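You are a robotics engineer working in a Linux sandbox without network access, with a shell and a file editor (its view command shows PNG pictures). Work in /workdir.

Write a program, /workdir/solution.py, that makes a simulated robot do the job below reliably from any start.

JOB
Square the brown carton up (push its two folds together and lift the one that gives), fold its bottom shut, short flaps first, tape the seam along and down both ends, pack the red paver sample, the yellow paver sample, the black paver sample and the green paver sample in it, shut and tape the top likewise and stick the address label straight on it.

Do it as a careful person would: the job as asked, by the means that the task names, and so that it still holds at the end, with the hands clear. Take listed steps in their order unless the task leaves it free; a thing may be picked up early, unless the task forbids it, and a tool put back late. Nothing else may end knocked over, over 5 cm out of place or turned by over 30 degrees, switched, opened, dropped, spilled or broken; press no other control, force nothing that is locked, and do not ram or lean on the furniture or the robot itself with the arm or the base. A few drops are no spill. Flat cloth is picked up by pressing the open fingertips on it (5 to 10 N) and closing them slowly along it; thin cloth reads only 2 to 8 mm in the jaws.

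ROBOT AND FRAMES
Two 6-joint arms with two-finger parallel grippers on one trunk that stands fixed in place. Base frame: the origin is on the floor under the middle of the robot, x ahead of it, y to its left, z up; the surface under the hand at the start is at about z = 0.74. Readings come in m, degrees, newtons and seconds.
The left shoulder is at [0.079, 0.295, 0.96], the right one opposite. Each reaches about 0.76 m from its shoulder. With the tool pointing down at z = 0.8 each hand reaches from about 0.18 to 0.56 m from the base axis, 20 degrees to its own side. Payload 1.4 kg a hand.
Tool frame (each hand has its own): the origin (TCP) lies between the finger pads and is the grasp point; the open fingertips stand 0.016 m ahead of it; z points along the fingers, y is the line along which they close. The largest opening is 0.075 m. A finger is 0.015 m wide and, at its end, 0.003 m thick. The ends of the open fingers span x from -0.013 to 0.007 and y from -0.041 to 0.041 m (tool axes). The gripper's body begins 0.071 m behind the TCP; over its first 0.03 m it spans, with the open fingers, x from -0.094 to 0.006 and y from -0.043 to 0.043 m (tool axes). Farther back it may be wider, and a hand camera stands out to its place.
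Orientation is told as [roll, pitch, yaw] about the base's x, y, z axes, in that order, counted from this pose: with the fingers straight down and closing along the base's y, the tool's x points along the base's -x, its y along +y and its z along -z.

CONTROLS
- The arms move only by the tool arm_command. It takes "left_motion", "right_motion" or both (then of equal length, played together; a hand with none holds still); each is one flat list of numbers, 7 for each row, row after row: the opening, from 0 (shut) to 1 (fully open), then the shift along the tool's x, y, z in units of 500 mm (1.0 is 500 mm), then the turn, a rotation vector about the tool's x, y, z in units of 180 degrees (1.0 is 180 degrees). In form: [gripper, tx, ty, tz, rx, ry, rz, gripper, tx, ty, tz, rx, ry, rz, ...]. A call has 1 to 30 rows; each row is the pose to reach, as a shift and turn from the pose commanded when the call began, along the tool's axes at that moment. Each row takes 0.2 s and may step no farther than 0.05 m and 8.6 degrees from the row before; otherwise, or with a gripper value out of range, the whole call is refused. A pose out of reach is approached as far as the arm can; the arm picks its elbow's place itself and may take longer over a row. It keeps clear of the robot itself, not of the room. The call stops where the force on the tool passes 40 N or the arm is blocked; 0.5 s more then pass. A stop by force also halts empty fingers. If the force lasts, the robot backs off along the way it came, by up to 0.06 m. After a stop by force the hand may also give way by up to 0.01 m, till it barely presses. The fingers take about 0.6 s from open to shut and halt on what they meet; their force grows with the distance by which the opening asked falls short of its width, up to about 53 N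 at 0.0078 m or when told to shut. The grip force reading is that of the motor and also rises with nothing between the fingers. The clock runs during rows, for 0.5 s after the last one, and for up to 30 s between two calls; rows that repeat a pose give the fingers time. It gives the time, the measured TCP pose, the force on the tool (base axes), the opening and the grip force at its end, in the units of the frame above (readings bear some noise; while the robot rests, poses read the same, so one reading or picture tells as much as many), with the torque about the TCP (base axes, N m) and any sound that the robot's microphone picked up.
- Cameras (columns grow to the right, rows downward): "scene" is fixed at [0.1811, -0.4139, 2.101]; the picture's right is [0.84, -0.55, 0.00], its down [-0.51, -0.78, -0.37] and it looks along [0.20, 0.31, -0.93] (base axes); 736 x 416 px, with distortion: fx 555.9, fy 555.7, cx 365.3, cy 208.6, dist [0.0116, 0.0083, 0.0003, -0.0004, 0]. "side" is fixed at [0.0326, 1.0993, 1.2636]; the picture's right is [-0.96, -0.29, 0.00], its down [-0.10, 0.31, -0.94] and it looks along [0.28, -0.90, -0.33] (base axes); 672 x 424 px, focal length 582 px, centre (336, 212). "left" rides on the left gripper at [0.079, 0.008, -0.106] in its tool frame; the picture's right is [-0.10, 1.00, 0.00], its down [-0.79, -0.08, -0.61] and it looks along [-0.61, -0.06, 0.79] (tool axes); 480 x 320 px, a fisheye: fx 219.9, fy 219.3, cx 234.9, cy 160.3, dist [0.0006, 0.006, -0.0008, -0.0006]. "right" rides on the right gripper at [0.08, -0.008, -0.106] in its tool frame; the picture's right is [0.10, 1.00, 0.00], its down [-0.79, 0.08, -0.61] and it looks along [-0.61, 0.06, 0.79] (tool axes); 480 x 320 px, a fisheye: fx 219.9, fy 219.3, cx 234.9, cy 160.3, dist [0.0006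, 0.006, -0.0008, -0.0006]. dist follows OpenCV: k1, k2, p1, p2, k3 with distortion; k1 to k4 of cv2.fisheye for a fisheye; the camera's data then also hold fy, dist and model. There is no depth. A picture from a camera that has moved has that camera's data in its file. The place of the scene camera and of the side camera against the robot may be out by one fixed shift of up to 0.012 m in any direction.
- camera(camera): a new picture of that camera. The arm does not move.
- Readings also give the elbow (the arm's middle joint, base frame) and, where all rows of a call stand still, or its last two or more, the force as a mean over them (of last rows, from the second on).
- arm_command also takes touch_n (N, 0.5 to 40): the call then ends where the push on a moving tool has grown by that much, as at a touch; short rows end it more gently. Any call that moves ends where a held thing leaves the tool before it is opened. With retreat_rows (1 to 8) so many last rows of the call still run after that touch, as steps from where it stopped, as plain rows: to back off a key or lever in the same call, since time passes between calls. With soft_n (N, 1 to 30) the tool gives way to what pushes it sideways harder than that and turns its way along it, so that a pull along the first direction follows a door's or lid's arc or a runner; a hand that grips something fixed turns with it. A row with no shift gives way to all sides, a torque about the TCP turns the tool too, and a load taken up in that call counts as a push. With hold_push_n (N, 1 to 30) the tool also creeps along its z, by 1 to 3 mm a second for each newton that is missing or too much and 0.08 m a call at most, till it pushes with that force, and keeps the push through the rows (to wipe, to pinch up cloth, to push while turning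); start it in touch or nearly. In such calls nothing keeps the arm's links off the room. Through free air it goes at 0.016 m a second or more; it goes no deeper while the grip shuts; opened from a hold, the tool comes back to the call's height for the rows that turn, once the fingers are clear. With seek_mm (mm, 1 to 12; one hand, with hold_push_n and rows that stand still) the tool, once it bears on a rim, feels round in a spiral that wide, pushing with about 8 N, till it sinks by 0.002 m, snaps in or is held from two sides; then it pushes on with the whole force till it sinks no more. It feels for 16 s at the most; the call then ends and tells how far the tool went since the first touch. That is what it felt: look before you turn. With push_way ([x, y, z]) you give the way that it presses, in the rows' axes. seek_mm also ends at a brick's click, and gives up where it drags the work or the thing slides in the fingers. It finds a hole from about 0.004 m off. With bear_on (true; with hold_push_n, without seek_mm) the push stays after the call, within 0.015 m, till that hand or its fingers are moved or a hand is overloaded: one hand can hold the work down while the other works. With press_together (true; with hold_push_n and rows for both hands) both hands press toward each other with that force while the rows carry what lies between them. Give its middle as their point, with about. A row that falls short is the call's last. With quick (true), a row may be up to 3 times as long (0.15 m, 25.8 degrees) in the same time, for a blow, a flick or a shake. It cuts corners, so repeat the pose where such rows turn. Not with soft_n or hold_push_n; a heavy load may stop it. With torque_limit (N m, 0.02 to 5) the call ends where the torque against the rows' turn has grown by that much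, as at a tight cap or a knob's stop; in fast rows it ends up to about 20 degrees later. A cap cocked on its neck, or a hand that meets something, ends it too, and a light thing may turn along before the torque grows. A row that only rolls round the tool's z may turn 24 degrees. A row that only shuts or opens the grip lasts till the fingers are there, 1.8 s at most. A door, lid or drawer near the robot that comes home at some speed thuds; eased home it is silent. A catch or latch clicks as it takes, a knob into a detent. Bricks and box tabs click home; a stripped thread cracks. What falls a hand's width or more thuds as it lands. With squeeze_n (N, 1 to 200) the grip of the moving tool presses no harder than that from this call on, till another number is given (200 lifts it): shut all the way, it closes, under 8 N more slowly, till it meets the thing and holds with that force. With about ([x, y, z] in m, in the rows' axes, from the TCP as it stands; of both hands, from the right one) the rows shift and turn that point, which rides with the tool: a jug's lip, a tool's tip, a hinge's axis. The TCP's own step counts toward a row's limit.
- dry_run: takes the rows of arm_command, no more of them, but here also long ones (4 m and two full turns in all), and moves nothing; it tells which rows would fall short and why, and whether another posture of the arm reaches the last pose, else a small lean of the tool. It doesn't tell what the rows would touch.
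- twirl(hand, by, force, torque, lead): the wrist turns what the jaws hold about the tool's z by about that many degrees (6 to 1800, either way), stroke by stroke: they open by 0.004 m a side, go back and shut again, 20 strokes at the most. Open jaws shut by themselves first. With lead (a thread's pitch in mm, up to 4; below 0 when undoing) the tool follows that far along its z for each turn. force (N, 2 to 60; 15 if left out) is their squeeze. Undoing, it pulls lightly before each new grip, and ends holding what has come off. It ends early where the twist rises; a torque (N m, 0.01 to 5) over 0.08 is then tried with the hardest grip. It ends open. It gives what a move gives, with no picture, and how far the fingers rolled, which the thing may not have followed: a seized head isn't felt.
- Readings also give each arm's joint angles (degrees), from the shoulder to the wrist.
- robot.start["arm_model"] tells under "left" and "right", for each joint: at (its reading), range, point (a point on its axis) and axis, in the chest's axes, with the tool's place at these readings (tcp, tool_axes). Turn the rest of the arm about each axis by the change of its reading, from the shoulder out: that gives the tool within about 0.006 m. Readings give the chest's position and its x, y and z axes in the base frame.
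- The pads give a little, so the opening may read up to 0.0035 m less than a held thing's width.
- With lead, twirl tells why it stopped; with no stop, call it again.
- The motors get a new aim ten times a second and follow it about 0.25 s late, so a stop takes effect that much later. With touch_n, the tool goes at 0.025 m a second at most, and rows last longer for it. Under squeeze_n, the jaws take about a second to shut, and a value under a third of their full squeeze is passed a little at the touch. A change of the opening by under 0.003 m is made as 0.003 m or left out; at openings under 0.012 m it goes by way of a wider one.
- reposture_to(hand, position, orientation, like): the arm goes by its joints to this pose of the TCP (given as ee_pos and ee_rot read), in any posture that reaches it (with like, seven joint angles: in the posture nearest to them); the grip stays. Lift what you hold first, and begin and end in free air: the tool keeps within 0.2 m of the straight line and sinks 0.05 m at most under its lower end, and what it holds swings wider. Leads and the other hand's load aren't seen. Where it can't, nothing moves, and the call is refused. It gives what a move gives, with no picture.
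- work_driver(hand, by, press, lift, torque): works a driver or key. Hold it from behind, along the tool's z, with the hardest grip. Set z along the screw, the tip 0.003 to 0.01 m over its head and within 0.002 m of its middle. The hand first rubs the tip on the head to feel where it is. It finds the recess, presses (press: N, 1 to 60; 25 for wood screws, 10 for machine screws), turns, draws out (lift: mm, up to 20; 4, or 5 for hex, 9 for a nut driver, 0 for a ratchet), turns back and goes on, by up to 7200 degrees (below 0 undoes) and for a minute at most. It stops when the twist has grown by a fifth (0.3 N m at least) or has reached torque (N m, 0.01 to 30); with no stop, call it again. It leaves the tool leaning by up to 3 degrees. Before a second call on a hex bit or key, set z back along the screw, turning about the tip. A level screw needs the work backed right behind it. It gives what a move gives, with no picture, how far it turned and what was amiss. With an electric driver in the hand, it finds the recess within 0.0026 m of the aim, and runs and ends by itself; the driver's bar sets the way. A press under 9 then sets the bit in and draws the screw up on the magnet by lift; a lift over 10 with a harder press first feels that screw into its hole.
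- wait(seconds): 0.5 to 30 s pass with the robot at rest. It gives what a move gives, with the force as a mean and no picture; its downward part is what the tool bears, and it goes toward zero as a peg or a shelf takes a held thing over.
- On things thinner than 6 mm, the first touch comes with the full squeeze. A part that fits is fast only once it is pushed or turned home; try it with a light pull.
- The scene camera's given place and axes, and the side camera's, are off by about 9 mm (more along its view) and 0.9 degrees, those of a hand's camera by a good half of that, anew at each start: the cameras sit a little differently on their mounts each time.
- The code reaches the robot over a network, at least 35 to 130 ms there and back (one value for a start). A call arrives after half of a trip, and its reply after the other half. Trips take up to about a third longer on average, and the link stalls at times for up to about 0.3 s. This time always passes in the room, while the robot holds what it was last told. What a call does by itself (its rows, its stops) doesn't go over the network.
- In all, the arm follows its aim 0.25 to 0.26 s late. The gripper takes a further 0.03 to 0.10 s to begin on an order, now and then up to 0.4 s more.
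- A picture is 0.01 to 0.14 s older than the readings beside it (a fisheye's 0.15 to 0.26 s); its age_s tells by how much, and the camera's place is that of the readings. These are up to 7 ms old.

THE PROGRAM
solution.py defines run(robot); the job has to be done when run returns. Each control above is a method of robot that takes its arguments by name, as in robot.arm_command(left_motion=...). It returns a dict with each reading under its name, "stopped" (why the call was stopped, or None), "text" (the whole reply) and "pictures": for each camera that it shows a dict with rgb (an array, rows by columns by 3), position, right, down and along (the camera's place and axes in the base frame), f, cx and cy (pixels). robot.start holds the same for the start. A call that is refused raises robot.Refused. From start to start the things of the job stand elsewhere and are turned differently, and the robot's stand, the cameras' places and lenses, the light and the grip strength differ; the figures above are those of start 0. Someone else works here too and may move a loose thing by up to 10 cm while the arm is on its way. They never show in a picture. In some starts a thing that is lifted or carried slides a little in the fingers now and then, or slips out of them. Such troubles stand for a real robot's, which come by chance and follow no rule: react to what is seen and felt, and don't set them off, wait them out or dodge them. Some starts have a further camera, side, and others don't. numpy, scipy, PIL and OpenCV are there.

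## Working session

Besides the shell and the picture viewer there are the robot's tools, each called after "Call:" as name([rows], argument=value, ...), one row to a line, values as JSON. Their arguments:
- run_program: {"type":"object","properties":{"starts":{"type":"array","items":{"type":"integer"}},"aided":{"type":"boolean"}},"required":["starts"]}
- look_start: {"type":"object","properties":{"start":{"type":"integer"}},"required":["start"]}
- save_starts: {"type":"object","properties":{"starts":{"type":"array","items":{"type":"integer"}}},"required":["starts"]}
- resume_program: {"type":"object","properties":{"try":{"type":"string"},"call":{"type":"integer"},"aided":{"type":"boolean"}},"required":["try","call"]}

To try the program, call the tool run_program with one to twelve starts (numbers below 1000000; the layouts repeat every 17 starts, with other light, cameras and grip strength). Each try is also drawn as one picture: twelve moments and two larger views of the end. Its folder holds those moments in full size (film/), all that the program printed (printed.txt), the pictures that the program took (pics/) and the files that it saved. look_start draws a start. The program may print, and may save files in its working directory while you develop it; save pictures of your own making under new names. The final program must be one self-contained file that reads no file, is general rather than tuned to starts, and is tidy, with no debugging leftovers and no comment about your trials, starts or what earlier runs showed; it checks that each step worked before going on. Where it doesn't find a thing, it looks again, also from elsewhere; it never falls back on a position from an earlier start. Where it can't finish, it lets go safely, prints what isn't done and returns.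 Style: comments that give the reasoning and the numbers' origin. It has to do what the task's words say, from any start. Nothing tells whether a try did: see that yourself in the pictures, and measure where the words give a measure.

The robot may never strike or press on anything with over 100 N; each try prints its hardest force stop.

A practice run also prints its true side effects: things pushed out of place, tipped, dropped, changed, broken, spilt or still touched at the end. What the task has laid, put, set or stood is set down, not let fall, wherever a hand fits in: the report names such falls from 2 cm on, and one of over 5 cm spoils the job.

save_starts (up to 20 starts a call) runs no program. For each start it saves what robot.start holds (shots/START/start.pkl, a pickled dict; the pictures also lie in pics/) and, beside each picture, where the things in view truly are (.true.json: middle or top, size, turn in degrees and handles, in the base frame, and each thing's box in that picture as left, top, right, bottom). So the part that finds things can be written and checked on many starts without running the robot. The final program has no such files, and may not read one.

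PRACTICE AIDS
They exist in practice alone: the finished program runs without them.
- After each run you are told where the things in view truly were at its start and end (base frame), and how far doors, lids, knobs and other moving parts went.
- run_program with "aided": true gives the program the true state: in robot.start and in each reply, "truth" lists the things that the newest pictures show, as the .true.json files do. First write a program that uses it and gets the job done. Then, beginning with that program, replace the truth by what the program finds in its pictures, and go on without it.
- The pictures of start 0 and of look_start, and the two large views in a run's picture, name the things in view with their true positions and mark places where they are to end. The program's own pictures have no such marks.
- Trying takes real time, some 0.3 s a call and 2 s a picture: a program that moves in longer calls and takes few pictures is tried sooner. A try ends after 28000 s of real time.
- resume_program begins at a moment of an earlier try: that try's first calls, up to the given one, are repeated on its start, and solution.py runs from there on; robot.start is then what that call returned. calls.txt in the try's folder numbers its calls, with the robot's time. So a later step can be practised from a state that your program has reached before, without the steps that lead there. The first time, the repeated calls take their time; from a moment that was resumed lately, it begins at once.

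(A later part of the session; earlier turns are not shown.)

```bash
cd /workdir; ls; wc -l dev/*.py; cat solution.py
```

```text
dev
pics
runs
shots
solution.py
start0
v
    11 dev/an_base.py
    17 dev/an_body.py
    23 dev/an_c.py
    13 dev/an_cal2.py
    30 dev/an_col.py
    12 dev/an_f.py
    10 dev/an_flap.py
    36 dev/an_g.py
    21 dev/an_guard.py
    21 dev/an_guard2.py
    20 dev/an_gun.py
    47 dev/an_j.py
    43 dev/an_k.py
    16 dev/an_kp.py
    32 dev/an_lay.py
    12 dev/an_lay2.py
    30 dev/an_m.py
     7 dev/an_m2.py
    11 dev/an_o.py
    10 dev/an_ortho.py
    23 dev/an_p.py
    15 dev/an_r.py
    13 dev/an_tab.py
    16 dev/an_tape.py
    10 dev/an_tape2.py
    22 dev/an_turn.py
    17 dev/an_turn2.py
    20 dev/an_turn3.py
    25 dev/an_x.py
    32 dev/calib.py
     3 dev/calposes.py
    81 dev/cam.py
   366 dev/core.py
    20 dev/d_black.py
    13 dev/d_black2.py
    23 dev/d_brace.py
    11 dev/d_fork.py
    15 dev/d_gun.py
    15 dev/d_gun2.py
    19 dev/d_gun3.py
    10 dev/d_pop.py
    16 dev/d_room.py
    17 dev/d_scan.py
    19 dev/d_slide.py
    33 dev/d_steady.py
    88 dev/dbg.py
    44 dev/design.py
    84 dev/dry.py
   127 dev/e1.py
     8 dev/ed.py
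    47 dev/fake.py
    28 dev/flaps.py
    84 dev/harness.py
   926 dev/job.py
   680 dev/job_v0.py
   740 dev/job_v1.py
   899 dev/job_v2.py
   153 dev/kin.py
    21 dev/lay_draw.py
    86 dev/lib0.py
    20 dev/mont.py
    92 dev/plan.py
    43 dev/rec.py
   111 dev/reg.py
    41 dev/replay.py
    28 dev/s2.py
    18 dev/s3.py
     9 dev/s4.py
    24 dev/s5.py
    28 dev/s6.py
     8 dev/s7.py
     9 dev/s8.py
    33 dev/search.py
   186 dev/see.py
   181 dev/see_v1.py
    47 dev/shape.py
    19 dev/show.py
    29 dev/t_see.py
    48 dev/t_top.py
    32 dev/x_stand.py
    29 dev/xh.py
  6326 total
import sys; sys.path.insert(0, '/workdir/dev')
import harness, job
from harness import *
job.LEAN = 0
def hook(j):
    rig, (L, R) = j.rig, j.rig.arms
    for force in (20, 17, 14):
        j.slide_carton()
        left, right = fold_poses(j.at['carton'])
        j.travel(L, left(0.02, 0.06)); j.travel(R, right(0.02, 0.06)); j.find('carton', L, R)
        left, right = fold_poses(j.at['carton'])
        rig.both((left(0.02, 0.004), right(0.02, 0.006)), (left(0.012, down=4), right(0.012, down=2)), (left(0, f=2, down=6), right(0, down=2)),
                 (left(0, f=3, down=10), right(0, f=4, down=2)), v=0.05)
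        force = 34 - force
        rig.both((left(0, f=6, down=11), right(0, 0.018, 8)), (left(0, f=force, down=13), right(0, 0.018, force)), v=0.04)
        look(j, 'x', 'scene'); say(force, wall(), state(L), state(R))
        for h in (0.026, 0.034, 0.042, 0.05):
            rig.go(R, right(0, h, force), v=0.04)
            look(j, 'x', 'scene'); say(force, h, wall(), state(L), state(R))
            if wall()[0] > 12: return
        rig.both((left(0, f=3, down=8), right(0, 0.01, 4)), (left(0.02, 0.004), right(0.02, 0.006)), (left(0.02, 0.06), right(0.02, 0.06)), v=0.05)
run = harness.make(last=1, hook=hook)
```

```bash
cd /workdir/dev; sed -n 1,330p job.py
```

```text
from see import *
from itertools import product

PAVERS = ('red', 'yellow', 'black', 'green')
# Colour, shape and the turns at which to search for each loose thing.
THINGS = {'label': ('white', LABEL, range(-64, 65, 8)), 'carton': ('card', FLAT, range(-150, 30, 5)), 'gun': ('red', GUN, range(-60, 100, 6)),
          **{name: (name, PAVER, range(0, 180, 12)) for name in PAVERS}}
LOOKOUTS = [vec(j, 0, 100, 76, 90, 0) for j in (-10, 30, -40)]
BOTTOM, TOP = 0.171, 0.098
LEAN = 22
ALL_UP = dict.fromkeys(SIDES, 0)
TIP_END = brick((-0.0105, 0.0045), (-0.003, 0.003), (0.016,)) - TIP

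ROLLER = Pose((0, 0, 0.029))
GRIPS_A = [ROLLER @ Pose((-0.21, 0.033, -0.004), aim(0, dip)) for dip in (85, 75, 65, 55)]
GRIP_B = ROLLER @ Pose((-0.178, 0.033, -0.004), rot(Y, -20) @ rot(Z, 180) @ DOWN)
GUN_UP = np.column_stack([-Z, X, -Y])


def block(T, x, y, z):
    low, high = np.transpose([x, y, z])
    return T @ Pose((low + high) / 2), (high - low) / 2


def outline(x, y):
    """A rectangle on the table as small balls."""
    return np.array([(a, b, 0.004, 0.0) for a in np.linspace(*x, 13) for b in np.linspace(*y, 9)])


def gap_to(balls, blocks):
    return min(from_block(balls, T, half).min() for T, half in blocks)


def best(options, score):
    scores = [score(o) for o in options]
    return options[int(np.argmax(scores))], max(scores)


def heading(arm, point):
    d = point - arm.kin.base
    return np.degrees(np.arctan2(d[1], d[0]))


def slid(P, spot, shift):
    """Where a paver ends that is dragged by a spot of it; its friction acts at a mean radius of 0.0235 m."""
    for _ in range(5):
        r = P.R @ spot
        P = P.turned(Z, np.degrees(np.cross(r, shift / 5)[2] / (0.0235 ** 2 + r @ r)), P @ spot).shifted(shift / 5)
    return P


def fold_poses(F):
    """Hands at the two folds of the flat carton F, as functions of the way out from the fold, the height and the pushes inward and down."""
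    def left(out, up=0.001, f=0, down=0):
        return pushing(F @ tip_at((-0.114 - out, 0, up), aim(0, 52, -90)), F.R @ vec(f, 0, -down), TIP)

    def right(out, up=0.003, f=0, down=0):
        return pushing(F @ tip_at((0.265 + out, 0, up), rot(Y, LEAN) @ aim(90, 68)), F.R @ vec(-f, 0, -down), TIP)
    return left, right


def vee(F, corner, f=0, out=0.0, up=0.0):
    """Open jaws astride the carton's upper right edge, the tube being opened to that corner angle."""
    R, a = rot(Y, 18) @ aim(90, 68), np.radians(corner)
    edge = vec(0.113 + 0.15 * np.cos(a) + out, 0, 0.008 + 0.15 * np.sin(a) + up)
    finger = min((R @ vec(-0.003, y, 0.015) for y in (-0.031, 0.031)), key=lambda p: p[0])
    return pushing(F @ Pose(edge - 0.06 * X - finger, R), F.R @ vec(-1.5 * (f > 0), 0, -f), TIP)


def tipping(start, end, tilt, pitch, bend=None, lift=0.0):
    """Hand on the upper bottom flap while the tube goes over from lying at start to standing at end."""
    a = np.radians(tilt)
    middle = start.toward(end, tilt / 90).shifted(0, 0, 0.077 * np.cos(a) + 0.123 * np.sin(a) + lift)
    flap = rot(X, -(pitch - tilt if bend is None else bend)) @ vec(0, -0.055, 0)
    return middle @ Pose(rot(X, -tilt) @ (vec(-0.035, -0.048, 0.075) + flap), rot(X, -pitch) @ rot(Z, -50) @ aim(90, 0, 90))


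TIPPING = ((15, 42, 0), (30, 55, 0.005), (45, 66, 0.01), (60, 77, 0.01), (75, 88, 0.015), (90, 97, 0.025), (90, 90, 0.006))


def on_edge(arm, F, spot, style, out=0.0):
    """Shut fingertips on the table at an edge of the flat carton; spot is (point, inward), style is aim() counted from the arm's heading."""
    p, n = F @ spot[0], F.R @ spot[1]
    R = aim(heading(arm, p) + style[0], *style[1:])
    end = TIP_END @ R.T
    return tip_at(p - n * ((end @ n).max() + out) - Z * end[:, 2].min(), R)


def course(way, i, point):
    """The direction in which a point moves at the i-th of a list of poses."""
    i = max(i, 1)
    return unit(way[i] @ point - way[i - 1] @ point + 1e-6)


def above(T, share=1.0):
    """Up from a grip, and a little back along the fingers."""
    return T.along(0, 0, -0.045 * share).shifted(0, 0, 0.025 * share)


def in_box(B, side, y, z, tilt, dip):
    return B @ Pose((0.058, side * y, z), rot(X, side * tilt) @ aim(0, dip))


class Job:
    def __init__(self, robot):
        self.rig = Rig(robot)
        self.at, self.green, self.held, self.holding_down = {}, {}, {}, None
        self.box, self.H, self.bulk, self.gun_home = None, BOTTOM, None, None

    # ---- Seeing ----

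    def balls(self):
        return np.concatenate([np.c_[C[0], r] for C, r in (body_balls(a, a.q + a.bend(a.q) - a.offset) for a in self.rig.arms)])

    def look(self, *arms):
        return [prepare(self.rig.look(c), self.green[c], self.balls()) for c in ('scene', *(a.side for a in arms))]

    def views(self, arms, name):
        """Pictures from where the hands are, and then, for as long as more are wanted, from elsewhere."""
        yield self.look(*arms)
        for q in LOOKOUTS:
            for arm in self.rig.arms[name == 'gun':]:
                if arm not in self.held and arm is not self.holding_down:
                    self.travel(arm, arm.pose_of(q))
                    yield self.look(arm)
                    self.park(arm)

    def spot_in(self, pictures, name):
        kind, parts, turns = THINGS[name]
        skip = self.blocks_of('label')[:1] if name == 'black' else ()     # the feeder is as dark as that paver
        before = self.at.get(name)

        def allowed(xy):
            on_top = (xy[..., 0] > self.edge - 0.03) & (xy[..., 0] < self.wall + 0.05) & (xy[..., 1] < 0.4)
            return on_top & (np.linalg.norm(xy - before.p[:2], axis=-1) < 0.2) if before else on_top

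        def fitted(guess):
            middle = guess @ parts[0].mean(0)
            facing = sorted(pictures, key=lambda p: p.fisheye * np.linalg.norm(p.pose.inv() @ middle - 0.2 * Z))[:3]
            return fit(facing, kind, lambda: parts, guess)
        fits = [fitted(before)] if before else []
        if not fits or fits[0].share < 0.88:
            fits.append(fitted(search(pictures, kind, parts, turns, allowed, skip)))
        found = max(fits, key=lambda f: f.area)
        if found.share > 0.7:
            self.at[name] = found.pose
        return found.share > 0.7

    def find(self, name, *arms):
        """Look where a loose thing lies now; true if that is about where it was thought to be."""
        before = self.at.get(name)
        for i, pictures in enumerate(self.views(arms, name)):
            if self.spot_in(pictures, name):
                return i == 0 and before is not None and (np.array(before.gap(self.at[name])) < (0.02, 12)).all()
        raise Failed('cannot find the %s' % name)

    def see_box(self, flaps, *arms, corner=None):
        """Bring the standing box's pose up to date; flaps tells the angles of those that are not shut."""
        extra = [(flaps.get('far', 0), 4), (corner or 90, 8 if corner else 0.1)]

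        def shape(far, angle):
            return standing(self.H, {**flaps, 'far': far} if flaps else {}, angle)
        T, (_, angle), share, _ = fit(self.look(*arms), 'card', shape, self.box, extra)
        if share < 0.85:
            raise Failed('the carton is not standing where it should')
        moved, self.box = self.box.gap(T)[0], T
        return angle if corner else moved

    # ---- Moving about ----

    def blocks_of(self, name):
        T = self.at[name]
        if name == 'label':     # the feeder, and the label that stands out of it
            return [block(T, (-0.036, 0.088), (-0.061, 0.061), (0, 0.075)), block(T, (-0.057, 0), (-0.038, 0.038), (0.07, 0.077))]
        if name == 'gun':
            return [block(T, (-0.16, -0.05), (0.005, 0.115), (0, 0.058)), block(T, (-0.295, 0.012), (-0.012, 0.046), (0, 0.05))]
        points = THINGS[name][1][0]
        return [block(T, *np.transpose([points.min(0), points.max(0)]))]

    def blocks(self, *skip):
        out = [block(Pose(), (self.wall, self.wall + 0.3), (-0.9, 0.6), (0, TABLE + 0.2))]
        out += [b for name in self.at if name not in skip for b in self.blocks_of(name)]
        return out + ([block(self.box, *self.bulk)] if self.box and 'box' not in skip else [])

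    def travel(self, arm, T, *then, v=0.1, skip=()):
        arm.bias = np.zeros(6)
        if travel(self.rig, arm, T, self.blocks(*skip), *then, v=v):
            raise Failed('the %s hand ran into something' % arm.side)

    def park(self, arm):
        if arm.goal.gap(arm.pose_of(PARK))[0] > 0.02:
            self.travel(arm, arm.pose_of(PARK))

    def box_size(self, height):
        self.bulk = ((-LONG - 0.003, LONG + 0.003), (-WIDE - 0.003, WIDE + 0.003), (0, height))

    # ---- Taking stock ----

    def survey(self):
        rig = self.rig
        rig.park()
        for a in rig.arms:
            rig.resync(a)
        taken = [(rig.look('scene'), 'scene', self.balls())]
        for i in range(9):
            rig.move({a: a.swing(a.pose_of(vec(*SURVEY[a.side][i]))) for a in rig.arms})
            taken += [(rig.look(a.side), a.side, self.balls()) for a in rig.arms]
        rig.park()
        shots = {c: [p for p, camera, _ in taken if camera == c] for c in ('scene', 'left', 'right')}
        if calibrate(rig, shots['scene'][0], {a: shots[a.side] for a in rig.arms}) < 3:
            raise Failed('the hand cameras cannot be matched with the scene camera')
        self.green = {c: table_green(pictures) for c, pictures in shots.items()}
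        pictures = [prepare(p, self.green[camera], balls) for p, camera, balls in taken]
        self.edge, self.wall = table_limits(pictures[0])
        for name in THINGS:
            if not self.spot_in([pictures[0]] + (shots['right'] if name == 'gun' else []), name):
                self.find(name)

    def choose_places(self):
        """Where the box is to stand, and where the flat carton is to lie to be opened."""
        L, R = self.rig.arms
        fixed = self.blocks('carton', 'gun', *PAVERS)
        body = outline((-LONG, LONG), (-WIDE, WIDE)) + (0, 0, 0.07, 0)

        def standing_room(B):
            packing = [in_box(B, s, 0.036, 0.04, 16, 52) for s in (-1, 1)] + [in_box(B, 1, 0, 0.225, 0, 46)]
            return (min(gap_to(placed(B, body), fixed) / 0.06, (B.p[0] - self.edge - 0.075) / 0.025, ease(L, packing, [], 12))
                    - 3 * np.linalg.norm(B.p[:2] - (0.395, -0.15)))
        self.spot = best([on_table(x, y, -55) for x in np.arange(0.365, 0.43, 0.01) for y in np.arange(-0.18, -0.12, 0.01)], standing_room)[0]
        spots = [on_table(x, y, yaw) for x in np.arange(0.33, 0.48, 0.02) for y in np.arange(-0.21, -0.06, 0.02) for yaw in (-90, -80, -70, -60)]
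        self.flat_spot = best(spots, lambda F: self.opening_room(F, fixed) - 1.5 * F.gap(self.at['carton'])[0] - abs(yaw_of(F) + 78) / 150)[0]

    def opening_room(self, F, blocks):
        """How easily (1 at best) the flat carton is opened and stood up where it lies at F."""
        L, R = self.rig.arms
        leaning = outline((-0.19, 0.26), (-0.124, 0.124)) + (0, 0, 0.07, 0)      # bent over, the tube leans 0.08 m beyond its left fold
        room = min(gap_to(placed(F, leaning), blocks) / 0.02, ((F @ (0.26 * X))[0] - self.edge) / 0.08, ((F @ (-0.11 * X))[0] - self.edge) / 0.05)
        if room < 0.2:
            return room - 9
        left, right = fold_poses(F)
        lifting = [tipping(F, self.spot, *pose) for pose in ((0, 30, 0), (0, 30), (45, 66))]
        return min(room, ease(L, [left(0.025), left(0)] + lifting, blocks), ease(R, [right(0), vee(F, 40), vee(F, 148)], blocks))

    def carton_way(self):
        """Poses of the flat carton from where it lies to its spot: sliding first, turning first or both at once, whichever has more room."""
        middle = Pose((0.075, 0, 0))
        a, b = self.at['carton'] @ middle, self.flat_spot @ middle
        fixed, sheet = self.blocks('carton', 'gun', *PAVERS), outline((-0.11, 0.26), (-0.124, 0.124))
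        vias = [a.toward(b, 0.5), Pose(b.p, a.R), Pose(a.p, b.R), Pose(b.p - 0.03 * X, a.R)]
        ways = [[T @ middle.inv() for T in [a] + through(a, (via, b), 0.1, 30)] for via in vias]
        return best(ways, lambda way: sum(min(gap_to(placed(F, sheet), fixed) - 0.015, 0) for F in way[1:]) - 1e-4 * len(way))[0]

    # ---- Picking and placing ----

    def take(self, arm, name, choose):
        """Pick a thing up; choose() gives the grip in the thing's frame and the opening. Returns the grip."""
        rig = self.rig
        widths, mass, middle, balls = (((0.022,), 0.4, vec(-0.12, 0.045, 0.029), placed(ROLLER, GUN_BALLS)) if name == 'gun' else
                                       ((0.045, 0.035), 0.27, 0.0175 * Z, np.array([(x, 0, 0.0175, 0.03) for x in (-0.02, 0.02)])))
        for _ in range(5):
            grip, arm.opening, easy = choose()
            if easy < 0.1:
                raise Upset('the %s hand has no room to take the %s' % (arm.side, name))
            self.travel(arm, above(self.at[name] @ grip))
            if not self.find(name, arm):
                continue
            T = self.at[name] @ grip
            rig.go(arm, above(T, 0.75), v=0.1)
            rig.trim(arm)
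            if arm.at.p[2] - arm.goal.p[2] < 0.012:
                rig.go(arm, T, v=0.08)
            if arm.at.p[2] - T.p[2] < 0.012:
                rig.trim(arm)
                rig.grip(arm, 0, rows=4)
                if min(abs(arm.width - w) for w in widths) < 0.004:
                    arm.load, arm.carried, arm.bias = (mass, grip.inv() @ middle), placed(grip.inv(), balls), np.zeros(6)
                    self.held[arm] = name, grip
                    self.came_from = self.at.pop(name)
                    rig.go(arm, T.shifted(0, 0, 0.012), above(T), v=0.1)
                    return grip
            rig.grip(arm, 1.0)
            rig.go(arm, above(T, 1.2), v=0.1)
            self.find(name, arm)
        raise Failed('cannot get hold of the %s' % name)

    def release(self, arm, opening):
        name, grip = self.held.pop(arm)
        T = arm.goal @ grip.inv()
        self.at[name] = on_table(*T.p[:2], yaw_of(T))
        arm.load, arm.carried, arm.bias = (0.0, 0 * Z), np.zeros((0, 4)), np.zeros(6)
        self.rig.grip(arm, opening, rows=4)

    def put(self, arm, place):
        name, grip = self.held[arm]
        T = place @ grip
        self.travel(arm, above(T))
        self.rig.trim(arm)
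        self.rig.go(arm, T.shifted(0, 0, 0.012), T.shifted(0, 0, -0.002), v=0.06)
        self.release(arm, 0.7 if name == 'gun' else 0.85)
        self.rig.go(arm, above(T, 1.1), v=0.12)
        self.find(name, arm)

    def carrying(self, action, *args):
        """Do something that carries a thing; where that slips out of the fingers, look for it and begin anew."""
        for _ in range(3):
            try:
                return action(*args)
            except Upset:
                for arm, (name, _) in list(self.held.items()):
                    self.release(arm, 0.85)
                    self.park(arm)
                    self.find(name)
        return action(*args)

    def paver_grip(self, arm, name, dips, P=None):
        """The easiest grip across a paver, its opening and how easy it is."""
        P, blocks, before = P or self.at[name], self.blocks(name), arm.opening

        def easy(option):
            azimuth, dip, arm.opening = option
            T = P @ Pose((0, 0, 0.0255), aim(azimuth, dip))
            return ease(arm, [T, above(T)], blocks, 12, 0.008) - dip / 500 + arm.opening / 2 - 0.45
        (azimuth, dip, opening), score = best([(a, d, o) for a in (0, 180) for d in dips for o in (0.9, 0.76)], easy)
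        arm.opening = before
        return Pose((0, 0, 0.0255), aim(azimuth, dip)), opening, score

    def nudge(self, name):
        """Push or pull a paver that no hand can grip, with shut fingertips, to where one can."""
        P, arms = self.at[name], self.rig.arms
        blocks, solid = self.blocks(name), self.blocks(name, 'carton')
```

```bash
cd /workdir/dev; sed -n 330,640p job.py
```

```text
        blocks, solid = self.blocks(name), self.blocks(name, 'carton')
        foot = outline((-0.0375, 0.0375), (-0.0225, 0.0225))
        spots = [(vec(s * 0.0375, 0, 0), -s * X) for s in (-1, 1)] + [(vec(x, s * 0.0225, 0), -s * Y) for s in (-1, 1) for x in (-0.027, 0, 0.027)]
        pushes = [(spot, P.R @ rot(Z, slant) @ inward) for spot, inward in spots for slant in (-25, 0, 25)]

        def worth(push):
            end = slid(P, push[0], 0.05 * push[1])
            grip = max(self.paver_grip(a, name, (46, 60, 80), end)[2] for a in arms)
            room = min(gap_to(placed(end, foot), solid), end.p[0] - self.edge - 0.04, 0.36 - end.p[1], 0.01)
            return np.clip(grip, -1, 0.7) + 60 * room - 3 * min(np.linalg.norm(end.p - a.kin.base) for a in arms)

        def poses(arm, dip, roll, swing):
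            touch = P @ spot + 0.028 * Z
            T = tip_at(touch - 0.02 * way, aim(heading(arm, touch) + swing, dip, roll))
            return [T.shifted(0, 0, 0.035), pushing(T, -6 * Z, TIP), pushing(T.shifted(0.062 * way), 4 * way - 6 * Z, TIP), T.shifted(0.055 * way + 0.04 * Z)]
        for arm in arms:
            arm.opening = 0
        styles = [(arm, dip, roll, swing) for arm in arms for dip in (28, 34, 40, 46, 55, 70) for roll in (90, -90) for swing in (0, -35, 35)]
        for spot, way in sorted(pushes, key=worth, reverse=True):
            (arm, *style), score = best(styles, lambda o: min(ease(o[0], poses(*o), blocks, 12, 0.008), 0.8) + o[1] / 200 - abs(o[3]) / 300)
            if score > 0.6:
                break
        else:
            raise Failed('no hand can reach the %s paver' % name)
        self.park(self.rig.other(arm))
        first, *rest = poses(arm, *style)
        self.travel(arm, first, *rest, v=0.05)
        self.at[name] = slid(P, spot, 0.05 * way)
        self.park(arm)
        self.find(name)
        if 'carton' in self.at:
            self.find('carton')

    def move_paver(self, name, keep_out):
        """Put a paver where it is out of the way and easy for the left hand; the right one fetches what the left cannot."""
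        L, R = self.rig.arms
        dips = (46, 52, 60, 70, 80, 90)
        for _ in range(4):
            arm = best([L, R], lambda a: self.paver_grip(a, name, dips)[2] + 0.3 * (a is L))[0]
            if self.paver_grip(arm, name, dips)[2] > 0.2:
                break
            self.nudge(name)
        self.park(self.rig.other(arm))
        scene = self.look()[0]
        other = scene.free * (1 - likeness(scene, 'table')) * (1 - likeness(scene, THINGS[name][0]))
        others = self.blocks(name)
        grip = self.take(arm, name, lambda: self.paver_grip(arm, name, dips))
        foot = outline((-0.0375, 0.0375), (-0.0225, 0.0225))

        def fits(P):
            balls = placed(P, foot)
            room = min(gap_to(balls, others) / 0.035, (balls[:, 0].min() - self.edge) / 0.015, 1)
            if room < 0.3:
                return room - 9
            bare = 1 - 4 * scene.sample(other, placed(P, foot * (1.5, 2, 0, 1))[None, :, :3]).mean() - max(P.p[1] - 0.32, 0) * 20
            aside = min(between(balls, keep_out) / 0.02, 1) if len(keep_out) else 1
            reach = min(ease(arm, [P @ grip], others, 12, 0.008), max(ease(L, [P @ Pose(grip.p, aim(azimuth, 55))], others, 12, 0.008) for azimuth in (0, 180)))
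            return min(room, bare, reach) + 0.5 * aside - np.linalg.norm(P.p[:2] - (0.4, 0.25))
        carried, opening, arm.carried, arm.opening = arm.carried, arm.opening, np.zeros((0, 4)), 0.85
        heading = yaw_of(Pose(R=grip.R @ DOWN))
        place = best([on_table(x, y, yaw - heading) for x in np.arange(0.24, 0.61, 0.02) for y in np.arange(0.0, 0.39, 0.02) for yaw in (-35, 0, 35)], fits)[0]
        arm.carried, arm.opening = carried, opening
        self.put(arm, place)
        if arm is R:
            self.park(R)

    def make_room(self):
        """Clear the pavers off the carton's way, and lay the gun aside, turned as the grip for taping needs it."""
        L, R = self.rig.arms
        self.choose_places()
        way = self.carton_way()
        # The sheet itself, the left hand's place at the fold, and the box with its drift.
        keep_out = np.concatenate([placed(F, np.r_[outline((-0.11, 0.26), (-0.124, 0.124)) + (0, 0, 0, 0.012), [(-0.15, 0, 0, 0.04)]]) for F in way]
                                  + [placed(self.flat_spot, np.array([(-0.17, y, 0, 0.04) for y in (-0.07, 0, 0.07)])), placed(self.spot, outline((-LONG, LONG), (-WIDE, WIDE)) + (0, 0, 0, 0.04))])
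        for _ in range(7):
            behind = [n for n in PAVERS if self.at[n].p[1] < 0.06]      # there the box would bar the left hand's way
            name, depth = best(PAVERS, lambda n: -gap_to(keep_out, self.blocks_of(n)) + 0.3 * (n in behind))
            if depth < 0:
                break
            self.carrying(self.move_paver, name, keep_out)
        self.park(L)
        # The right hand works at the right fold and beside the box.
        keep_out = np.concatenate([keep_out, placed(self.flat_spot, np.array([(0.3, 0, 0, 0.04)]))] + [placed(F, np.array([(0.27, 0, 0, 0.03)])) for F in way])
        wall, gun = self.blocks(*self.at), placed(ROLLER, GUN_BALLS)

        def handy(G):
            balls = placed(G, gun)
            room = min(between(balls, keep_out) / 0.03, gap_to(balls, wall) / 0.03, (balls[:, 0].min() - self.edge + 0.05) / 0.03, (balls[:, 1].min() + 0.74) / 0.03, 1)
            return room - 9 if room < 0 else min(room, ease(R, [G @ GRIP_B, above(G @ GRIP_B, 1.1)], wall, 12), self.gun_grip(G)[1]) - abs(G.p[1] + 0.45) / 10
        self.gun_spot = best([on_table(x, y, yaw) @ Pose((0.178, -0.033, 0)) for x in np.arange(0.26, 0.48, 0.03) for y in np.arange(-0.68, -0.5, 0.025) for yaw in (25, 40, 55)], handy)[0]
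        self.carrying(self.move_gun, self.gun_spot)

    def gun_grip(self, *places):
        """The steepest grip from behind that the right hand manages at all these places of the gun, and how easy it is."""
        return best(GRIPS_A, lambda g: ease(self.rig.right, [T for G in places for T in (G @ g, above(G @ g, 1.1))], [], 12) - g.R[2, 2] / 10)

    def move_gun(self, place):
        self.take(self.rig.right, 'gun', lambda: (self.gun_grip(self.at['gun'], place)[0], 0.7, 1))
        self.gun_home = self.gun_home or self.came_from
        self.put(self.rig.right, place)

    # ---- Squaring ----

    def edge_grips(self, way):
        """For each hand a spot on the flat carton's edge and a style of the hand; and how many poses of the way they can follow."""
        arms, blocks = self.rig.arms, self.blocks('carton')
        pairs = ([((vec(-0.11, y, 0), X), (vec(0.26, y, 0), -X)) for y in (0, -0.07, 0.07)]
                 + [((vec(x, s * 0.124, 0), -s * Y), (vec(x, -s * 0.124, 0), s * Y)) for x in (0.075, 0.0, 0.15) for s in (1, -1)])
        styles = [(a, d, r) for d in (36, 43, 50, 60) for a in (0, -20, 20, -40, 40, -60, 60) for r in (-90, 90, -45, 45)]

        def stride(arm, spot, style):
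            """How many poses of the way the hand can follow, plus how easily."""
            worst = 1
            for i, F in enumerate(way):
                T, inward = on_edge(arm, F, spot, style), F.R @ spot[1]
                now = min(worst, 1 + 4 * T.R[:, 0] @ inward, (T.p[0] - self.edge) / 0.02)      # the tip's back corner is too slick to hold
                body = placed(T, hand_balls(0))
                now = min(now, ((body[:, 2] - body[:, 3])[body[:, 3] >= 0.01].min() - TABLE - 0.008) / 0.012)
                if now > 0.5:
                    now = min(now, ease(arm, [T, T.shifted(-0.018 * inward), T.shifted(0.055 * Z - 0.018 * inward)], blocks, 14, 0.012))
                if now > 0.5:       # a finger that is stiff against the table digs in when it leads, and rides up when it trails
                    climb = arm.climb(T)
                    now = min(now, 1.3 - max(abs(climb @ inward), climb @ course(way, i, spot[0])) / climb[2], climb[2] / 0.004)
                if now <= 0.5:
                    return i + 0.9 * worst * (i > 0)
                worst = now
            return len(way) + 0.9 * worst

        def joint_stride(spots, two):
            Q = [np.array([a.joints_for(on_edge(a, F, spot, style)) for F in way[:int(min(o[0] for o in two))]]).reshape(-1, 6) for a, spot, (_, style) in zip(arms, spots, two)]
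            close = np.nonzero(apart(arms[0], Q[0], arms[1], Q[1]) < 0.03)[0]
            return close[0] if len(close) else min(o[0] for o in two)
        reach = -1
        for spots in pairs:
            options = [sorted(((stride(a, spot, s), s) for s in styles), reverse=True)[:10] for a, spot in zip(arms, spots)]
            two, score = best(list(product(*options)), lambda two: joint_stride(spots, two))
            if score > reach + 0.1:
                plan, reach = [(spot, o[1]) for spot, o in zip(spots, two)], score
            if reach > len(way) + 0.7:
                break
        return plan, int(reach)

    def slide_carton(self):
        """Carry the flat carton to its spot between two fingertips, at the folds or, where those are out of reach, at the flaps' edges."""
        rig, arms = self.rig, self.rig.arms
        for a in arms:
            a.opening = 0
        for attempt in range(9):
            self.find('carton')
            way, room = self.carton_way(), self.opening_room(self.at['carton'], self.blocks('carton'))
            d, turn = self.at['carton'].gap(self.flat_spot)
            if d < 0.012 and turn < 4 or d < 0.06 and turn < 15 and room > 0.7 - 0.07 * attempt:
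                return
            plan, reach = self.edge_grips(way)
            if reach < 2:
                raise Failed('the hands cannot reach two edges of the flat carton')
            way = way[:reach]

            def hands(i, out=0.0, up=0.0, squeeze=0.0, down=0.0, drag=0.0):
                return [pushing(on_edge(a, way[i], spot, style, out).shifted(0, 0, up), squeeze * way[i].R @ spot[1] - down * Z + drag * course(way, i, spot[0]), TIP)
                        for a, (spot, style) in zip(arms, plan)]
            for a, T in zip(arms, hands(0, 0.018, 0.05)):
                self.travel(a, T)
            if not self.find('carton', *arms) or self.at['carton'].gap(way[0])[0] > 0.008:
                continue
            carry = [hands(i, squeeze=4, down=2, drag=2) for i in range(reach)]
            if not rig.both(hands(0, 0.018, 0.006), hands(0, 0.016, 0, 1, 2), hands(0, squeeze=4, down=2), *carry, v=0.06, w=15):
                rig.both(hands(reach - 1, down=2), hands(reach - 1, 0.014, 0.004), v=0.06)
            rig.both([a.goal.shifted(0, 0, 0.05) for a in arms], v=0.1)
            self.at['carton'] = way[-1]
        raise Failed('cannot slide the flat carton into reach')

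    def see_tube(self, F, corner, *arms):
        """Pose and corner angle of the carton that lies on its front wall, whether it is open as thought or has fallen flat."""
        pictures = self.look(*arms)
        flat = search(pictures, 'card', FLAT, yaw_of(F) + np.arange(-25, 26, 5), lambda xy: np.linalg.norm(xy - F.p[:2], axis=-1) < 0.2)
        fits = [fit(pictures, 'card', lying, T, [(angle, 15)]) for T, angle in ((F, corner), (F, 32), (flat, 2))]
        found = max(fits, key=lambda f: f.area)
        if found.share < 0.8:
            raise Failed('the carton is not lying where it should')
        return found.pose, found.values[0]

    def pop(self, force):
        """Push the flat carton's folds together and lift the right one."""
        rig, (L, R) = self.rig, self.rig.arms
        for _ in range(4):
            self.slide_carton()
            left, right = fold_poses(self.at['carton'])
            self.travel(L, left(0.02, 0.06))
            self.travel(R, right(0.02, 0.06))
            if self.find('carton', L, R):
                break
        F = self.at['carton']
        left, right = fold_poses(F)

        def arc(corner, f=0):
            a = np.radians(corner)
            return right(-0.15 * (1 - np.cos(a)), 0.15 * np.sin(a) - 0.002, f)
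        # The left tip has to meet the lower layer, so it is pressed on the table, and it pushes less than the right one, lest it ride up.
        rig.both((left(0.02, 0.004), right(0.02, 0.006)), (left(0.012, down=4), right(0.012, down=2)), (left(0, f=2, down=6), right(0, down=2)),
                 (left(0, f=3, down=10), right(0, f=4, down=2)), v=0.05)
        if not rig.both((left(0, f=6, down=11), right(0, 0.018, 8)), (left(0, f=0.8 * force, down=13), right(0, 0.018, force)), v=0.04):
            rig.both(*[(left(0, f=0.8 * f, down=4 + 0.4 * f), arc(a, f)) for a, f in ((5, 0.7 * force), (15, 12), (20, 7), (30, 5), (50, 3), (70, 2), (90, 2))], v=0.05)
            rig.go(R, arc(70), arc(50), arc(35), v=0.1)
        rig.go(R, R.goal.shifted(F.R @ vec(0.03, 0, 0.03)), R.goal.shifted(F.R @ vec(0.03, 0, 0.08)), v=0.1)
        return self.see_tube(F, 32, R)

    def bend_over(self, F, corner):
        """Bend the tube well past square: a crease keeps about half of its deepest bend."""
        rig, (L, R) = self.rig, self.rig.arms
        left = fold_poses(F)[0]
        self.box, self.bulk = F, ((-0.115, 0.115 + 0.15 * np.cos(np.radians(corner))), (-0.124, 0.124), (0, 0.005 + 0.15 * np.sin(np.radians(corner))))
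        self.at.pop('carton', None)
        L.opening, R.opening = 0, 0.8
        if L.goal.gap(left(0))[0] > 0.02:
            self.travel(L, left(0.035, 0.03), left(0.015, 0.004), left(0, f=2, down=4))
        self.travel(R, vee(F, corner, 0, 0.02, 0.05))
        # Past square, the right hand's weight holds the tube on the table, and the left hand has to make way.
        rig.go(R, vee(F, corner, 0, 0.02, 0.004), *[vee(F, a, up=0.002) for a in np.linspace(corner, 88, 6)], vee(F, 93, 6), vee(F, 99, 10), v=0.08)
        rig.go(L, left(0.004, 0.003), left(0.04, 0.006), left(0.156, 0.17))
        rig.go(R, vee(F, 104, 7), *[vee(F, a, 3) for a in np.linspace(110, 148, 5)], v=0.07)
        rig.go(R, *[vee(F, a, 1) for a in (135, 120, 105)], vee(F, 92, up=0.003), vee(F, 88, 0, 0.02, 0.05), v=0.08)
        self.bulk = ((-0.115, 0.17), (-0.124, 0.124), (0, 0.155))
        self.park(R)
        return self.see_tube(F, 80, L)

    def square_up(self):
        F, corner = self.at['carton'], 0
        for attempt in range(7):
            if corner < 15:
                self.box, self.at['carton'] = None, F
                F, corner = self.pop(min(25 + 3 * attempt, 31))
            if corner < 15:
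                self.rig.go(self.rig.left, self.rig.left.goal.along(0, 0, -0.025), self.rig.left.goal.along(0, 0, -0.025).shifted(0, 0, 0.04), v=0.1)
                continue
            F, corner = self.bend_over(F, corner)
            if corner > 62:
                self.box, self.corner = F, corner
                return
        raise Failed('the carton does not stay open')

    def stand_up(self):
        """Take the upper bottom flap and tip the tube over onto its top flaps, so that the bottom is up."""
        rig, L = self.rig, self.rig.left
        for _ in range(3):
            corner = self.corner
            start = self.box.along(0.075 * np.cos(np.radians(corner)), 0, 0)
            # The near wall stays put when the short flap squares the tube, so that is what goes to the spot.
            end = self.spot.along(0.03 - WIDE * np.cos(np.radians(corner)), 0, 0)
            T = tipping(start, end, 0, 30, 0, 0.008)
            L.opening = 0.8
            self.travel(L, T.along(0, 0, -0.06), T)
            L.opening = 0.3
            rig.go(L, tipping(start, end, 0, 30, 18), v=0.05)
            L.opening = 0
            rig.go(L, tipping(start, end, 0, 30), v=0.03)
            if L.width > 0.0015:
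                break
            rig.grip(L, 0.8)
            rig.go(L, T.along(0, 0, -0.08))
            self.box, self.corner = self.see_tube(self.box, corner, L)
        else:
            raise Failed('cannot get hold of the bottom flap')
        rig.go(L, *[tipping(start, end, tilt, pitch, lift=lift) for tilt, pitch, lift in TIPPING], v=0.1)
        rig.grip(L, 0.4)
        rig.go(L, L.goal.along(0, 0, -0.03).shifted(0, 0, 0.05))
        self.box, self.corner = end.along(WIDE * (np.cos(np.radians(corner)) - 0.3), 0, 0), 72
        self.box_size(BOTTOM + FLAP)

    # ---- Shutting ----

    def on_box(self, T, force=0 * Z, point=TIP):
        return pushing(self.box @ T, self.box.R @ np.asarray(force, float), point)

    def at_flap(self, side, angle, radius, across, R, f=0, off=0.004, brace=0 * Z):
        T, inward = on_flap(side, angle, self.H, radius, across, R, off)
        return self.on_box(T, f * inward + brace)

    def over_right_wall(self, angle=103, radius=0.042, f=6, off=0.004):
        """One finger of the right hand on the right flap, the other outside the wall, where it can brace the light box."""
        T, inward = on_flap('right', angle, self.H, radius, 0.033, aim(120, 56, 22), off)
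        return self.on_box(T.along(0, -0.0375 * self.rig.right.opening, 0), f * inward)

    def pinch_flap(self, side, look):
        """The left hand takes a standing long flap near its left end; look() brings the box's pose up to date."""
        rig, L = self.rig, self.rig.left
        for _ in range(3):
            look()
            L.opening = 0.7
            self.travel(L, self.on_box(pinch(side, 0, self.H, 0.11)), self.on_box(pinch(side, 0, self.H)), skip=('box',))
            rig.grip(L, 0)
            if L.width > 0.0015:
                return
            rig.grip(L, 0.7)
            rig.go(L, self.on_box(pinch(side, 0, self.H, 0.12)))
        raise Failed('the left hand misses the %s flap' % side)

    def fold_right_flap(self):
        """The left hand holds the near flap. The right flap, going in between the long ones, squares the tube."""
        rig, (L, R), H, F, hold = self.rig, self.rig.arms, self.H, self.at_flap, self.over_right_wall

        def look():
            corner = np.radians(self.see_box({**ALL_UP, 'far': -5 * (H == BOTTOM)}, L, corner=self.corner if H == BOTTOM else 88))
            self.box = self.box.along(-WIDE * np.cos(corner), WIDE * (1 - np.sin(corner)), 0)
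        L.opening = 0.7
        self.travel(L, self.on_box(pinch('near', 0, H, 0.12)))
        self.pinch_flap('near', look)
        # Pushed close to the near wall, the flap bends before the tube shears too far.
        push, R.opening = aim(120, 60, 25), 0
        for more in (0, 1, 2):
            y = -0.05 + 0.009 * more      # the skewed flap shoves the tip toward the near flap's edge, where it may catch
```

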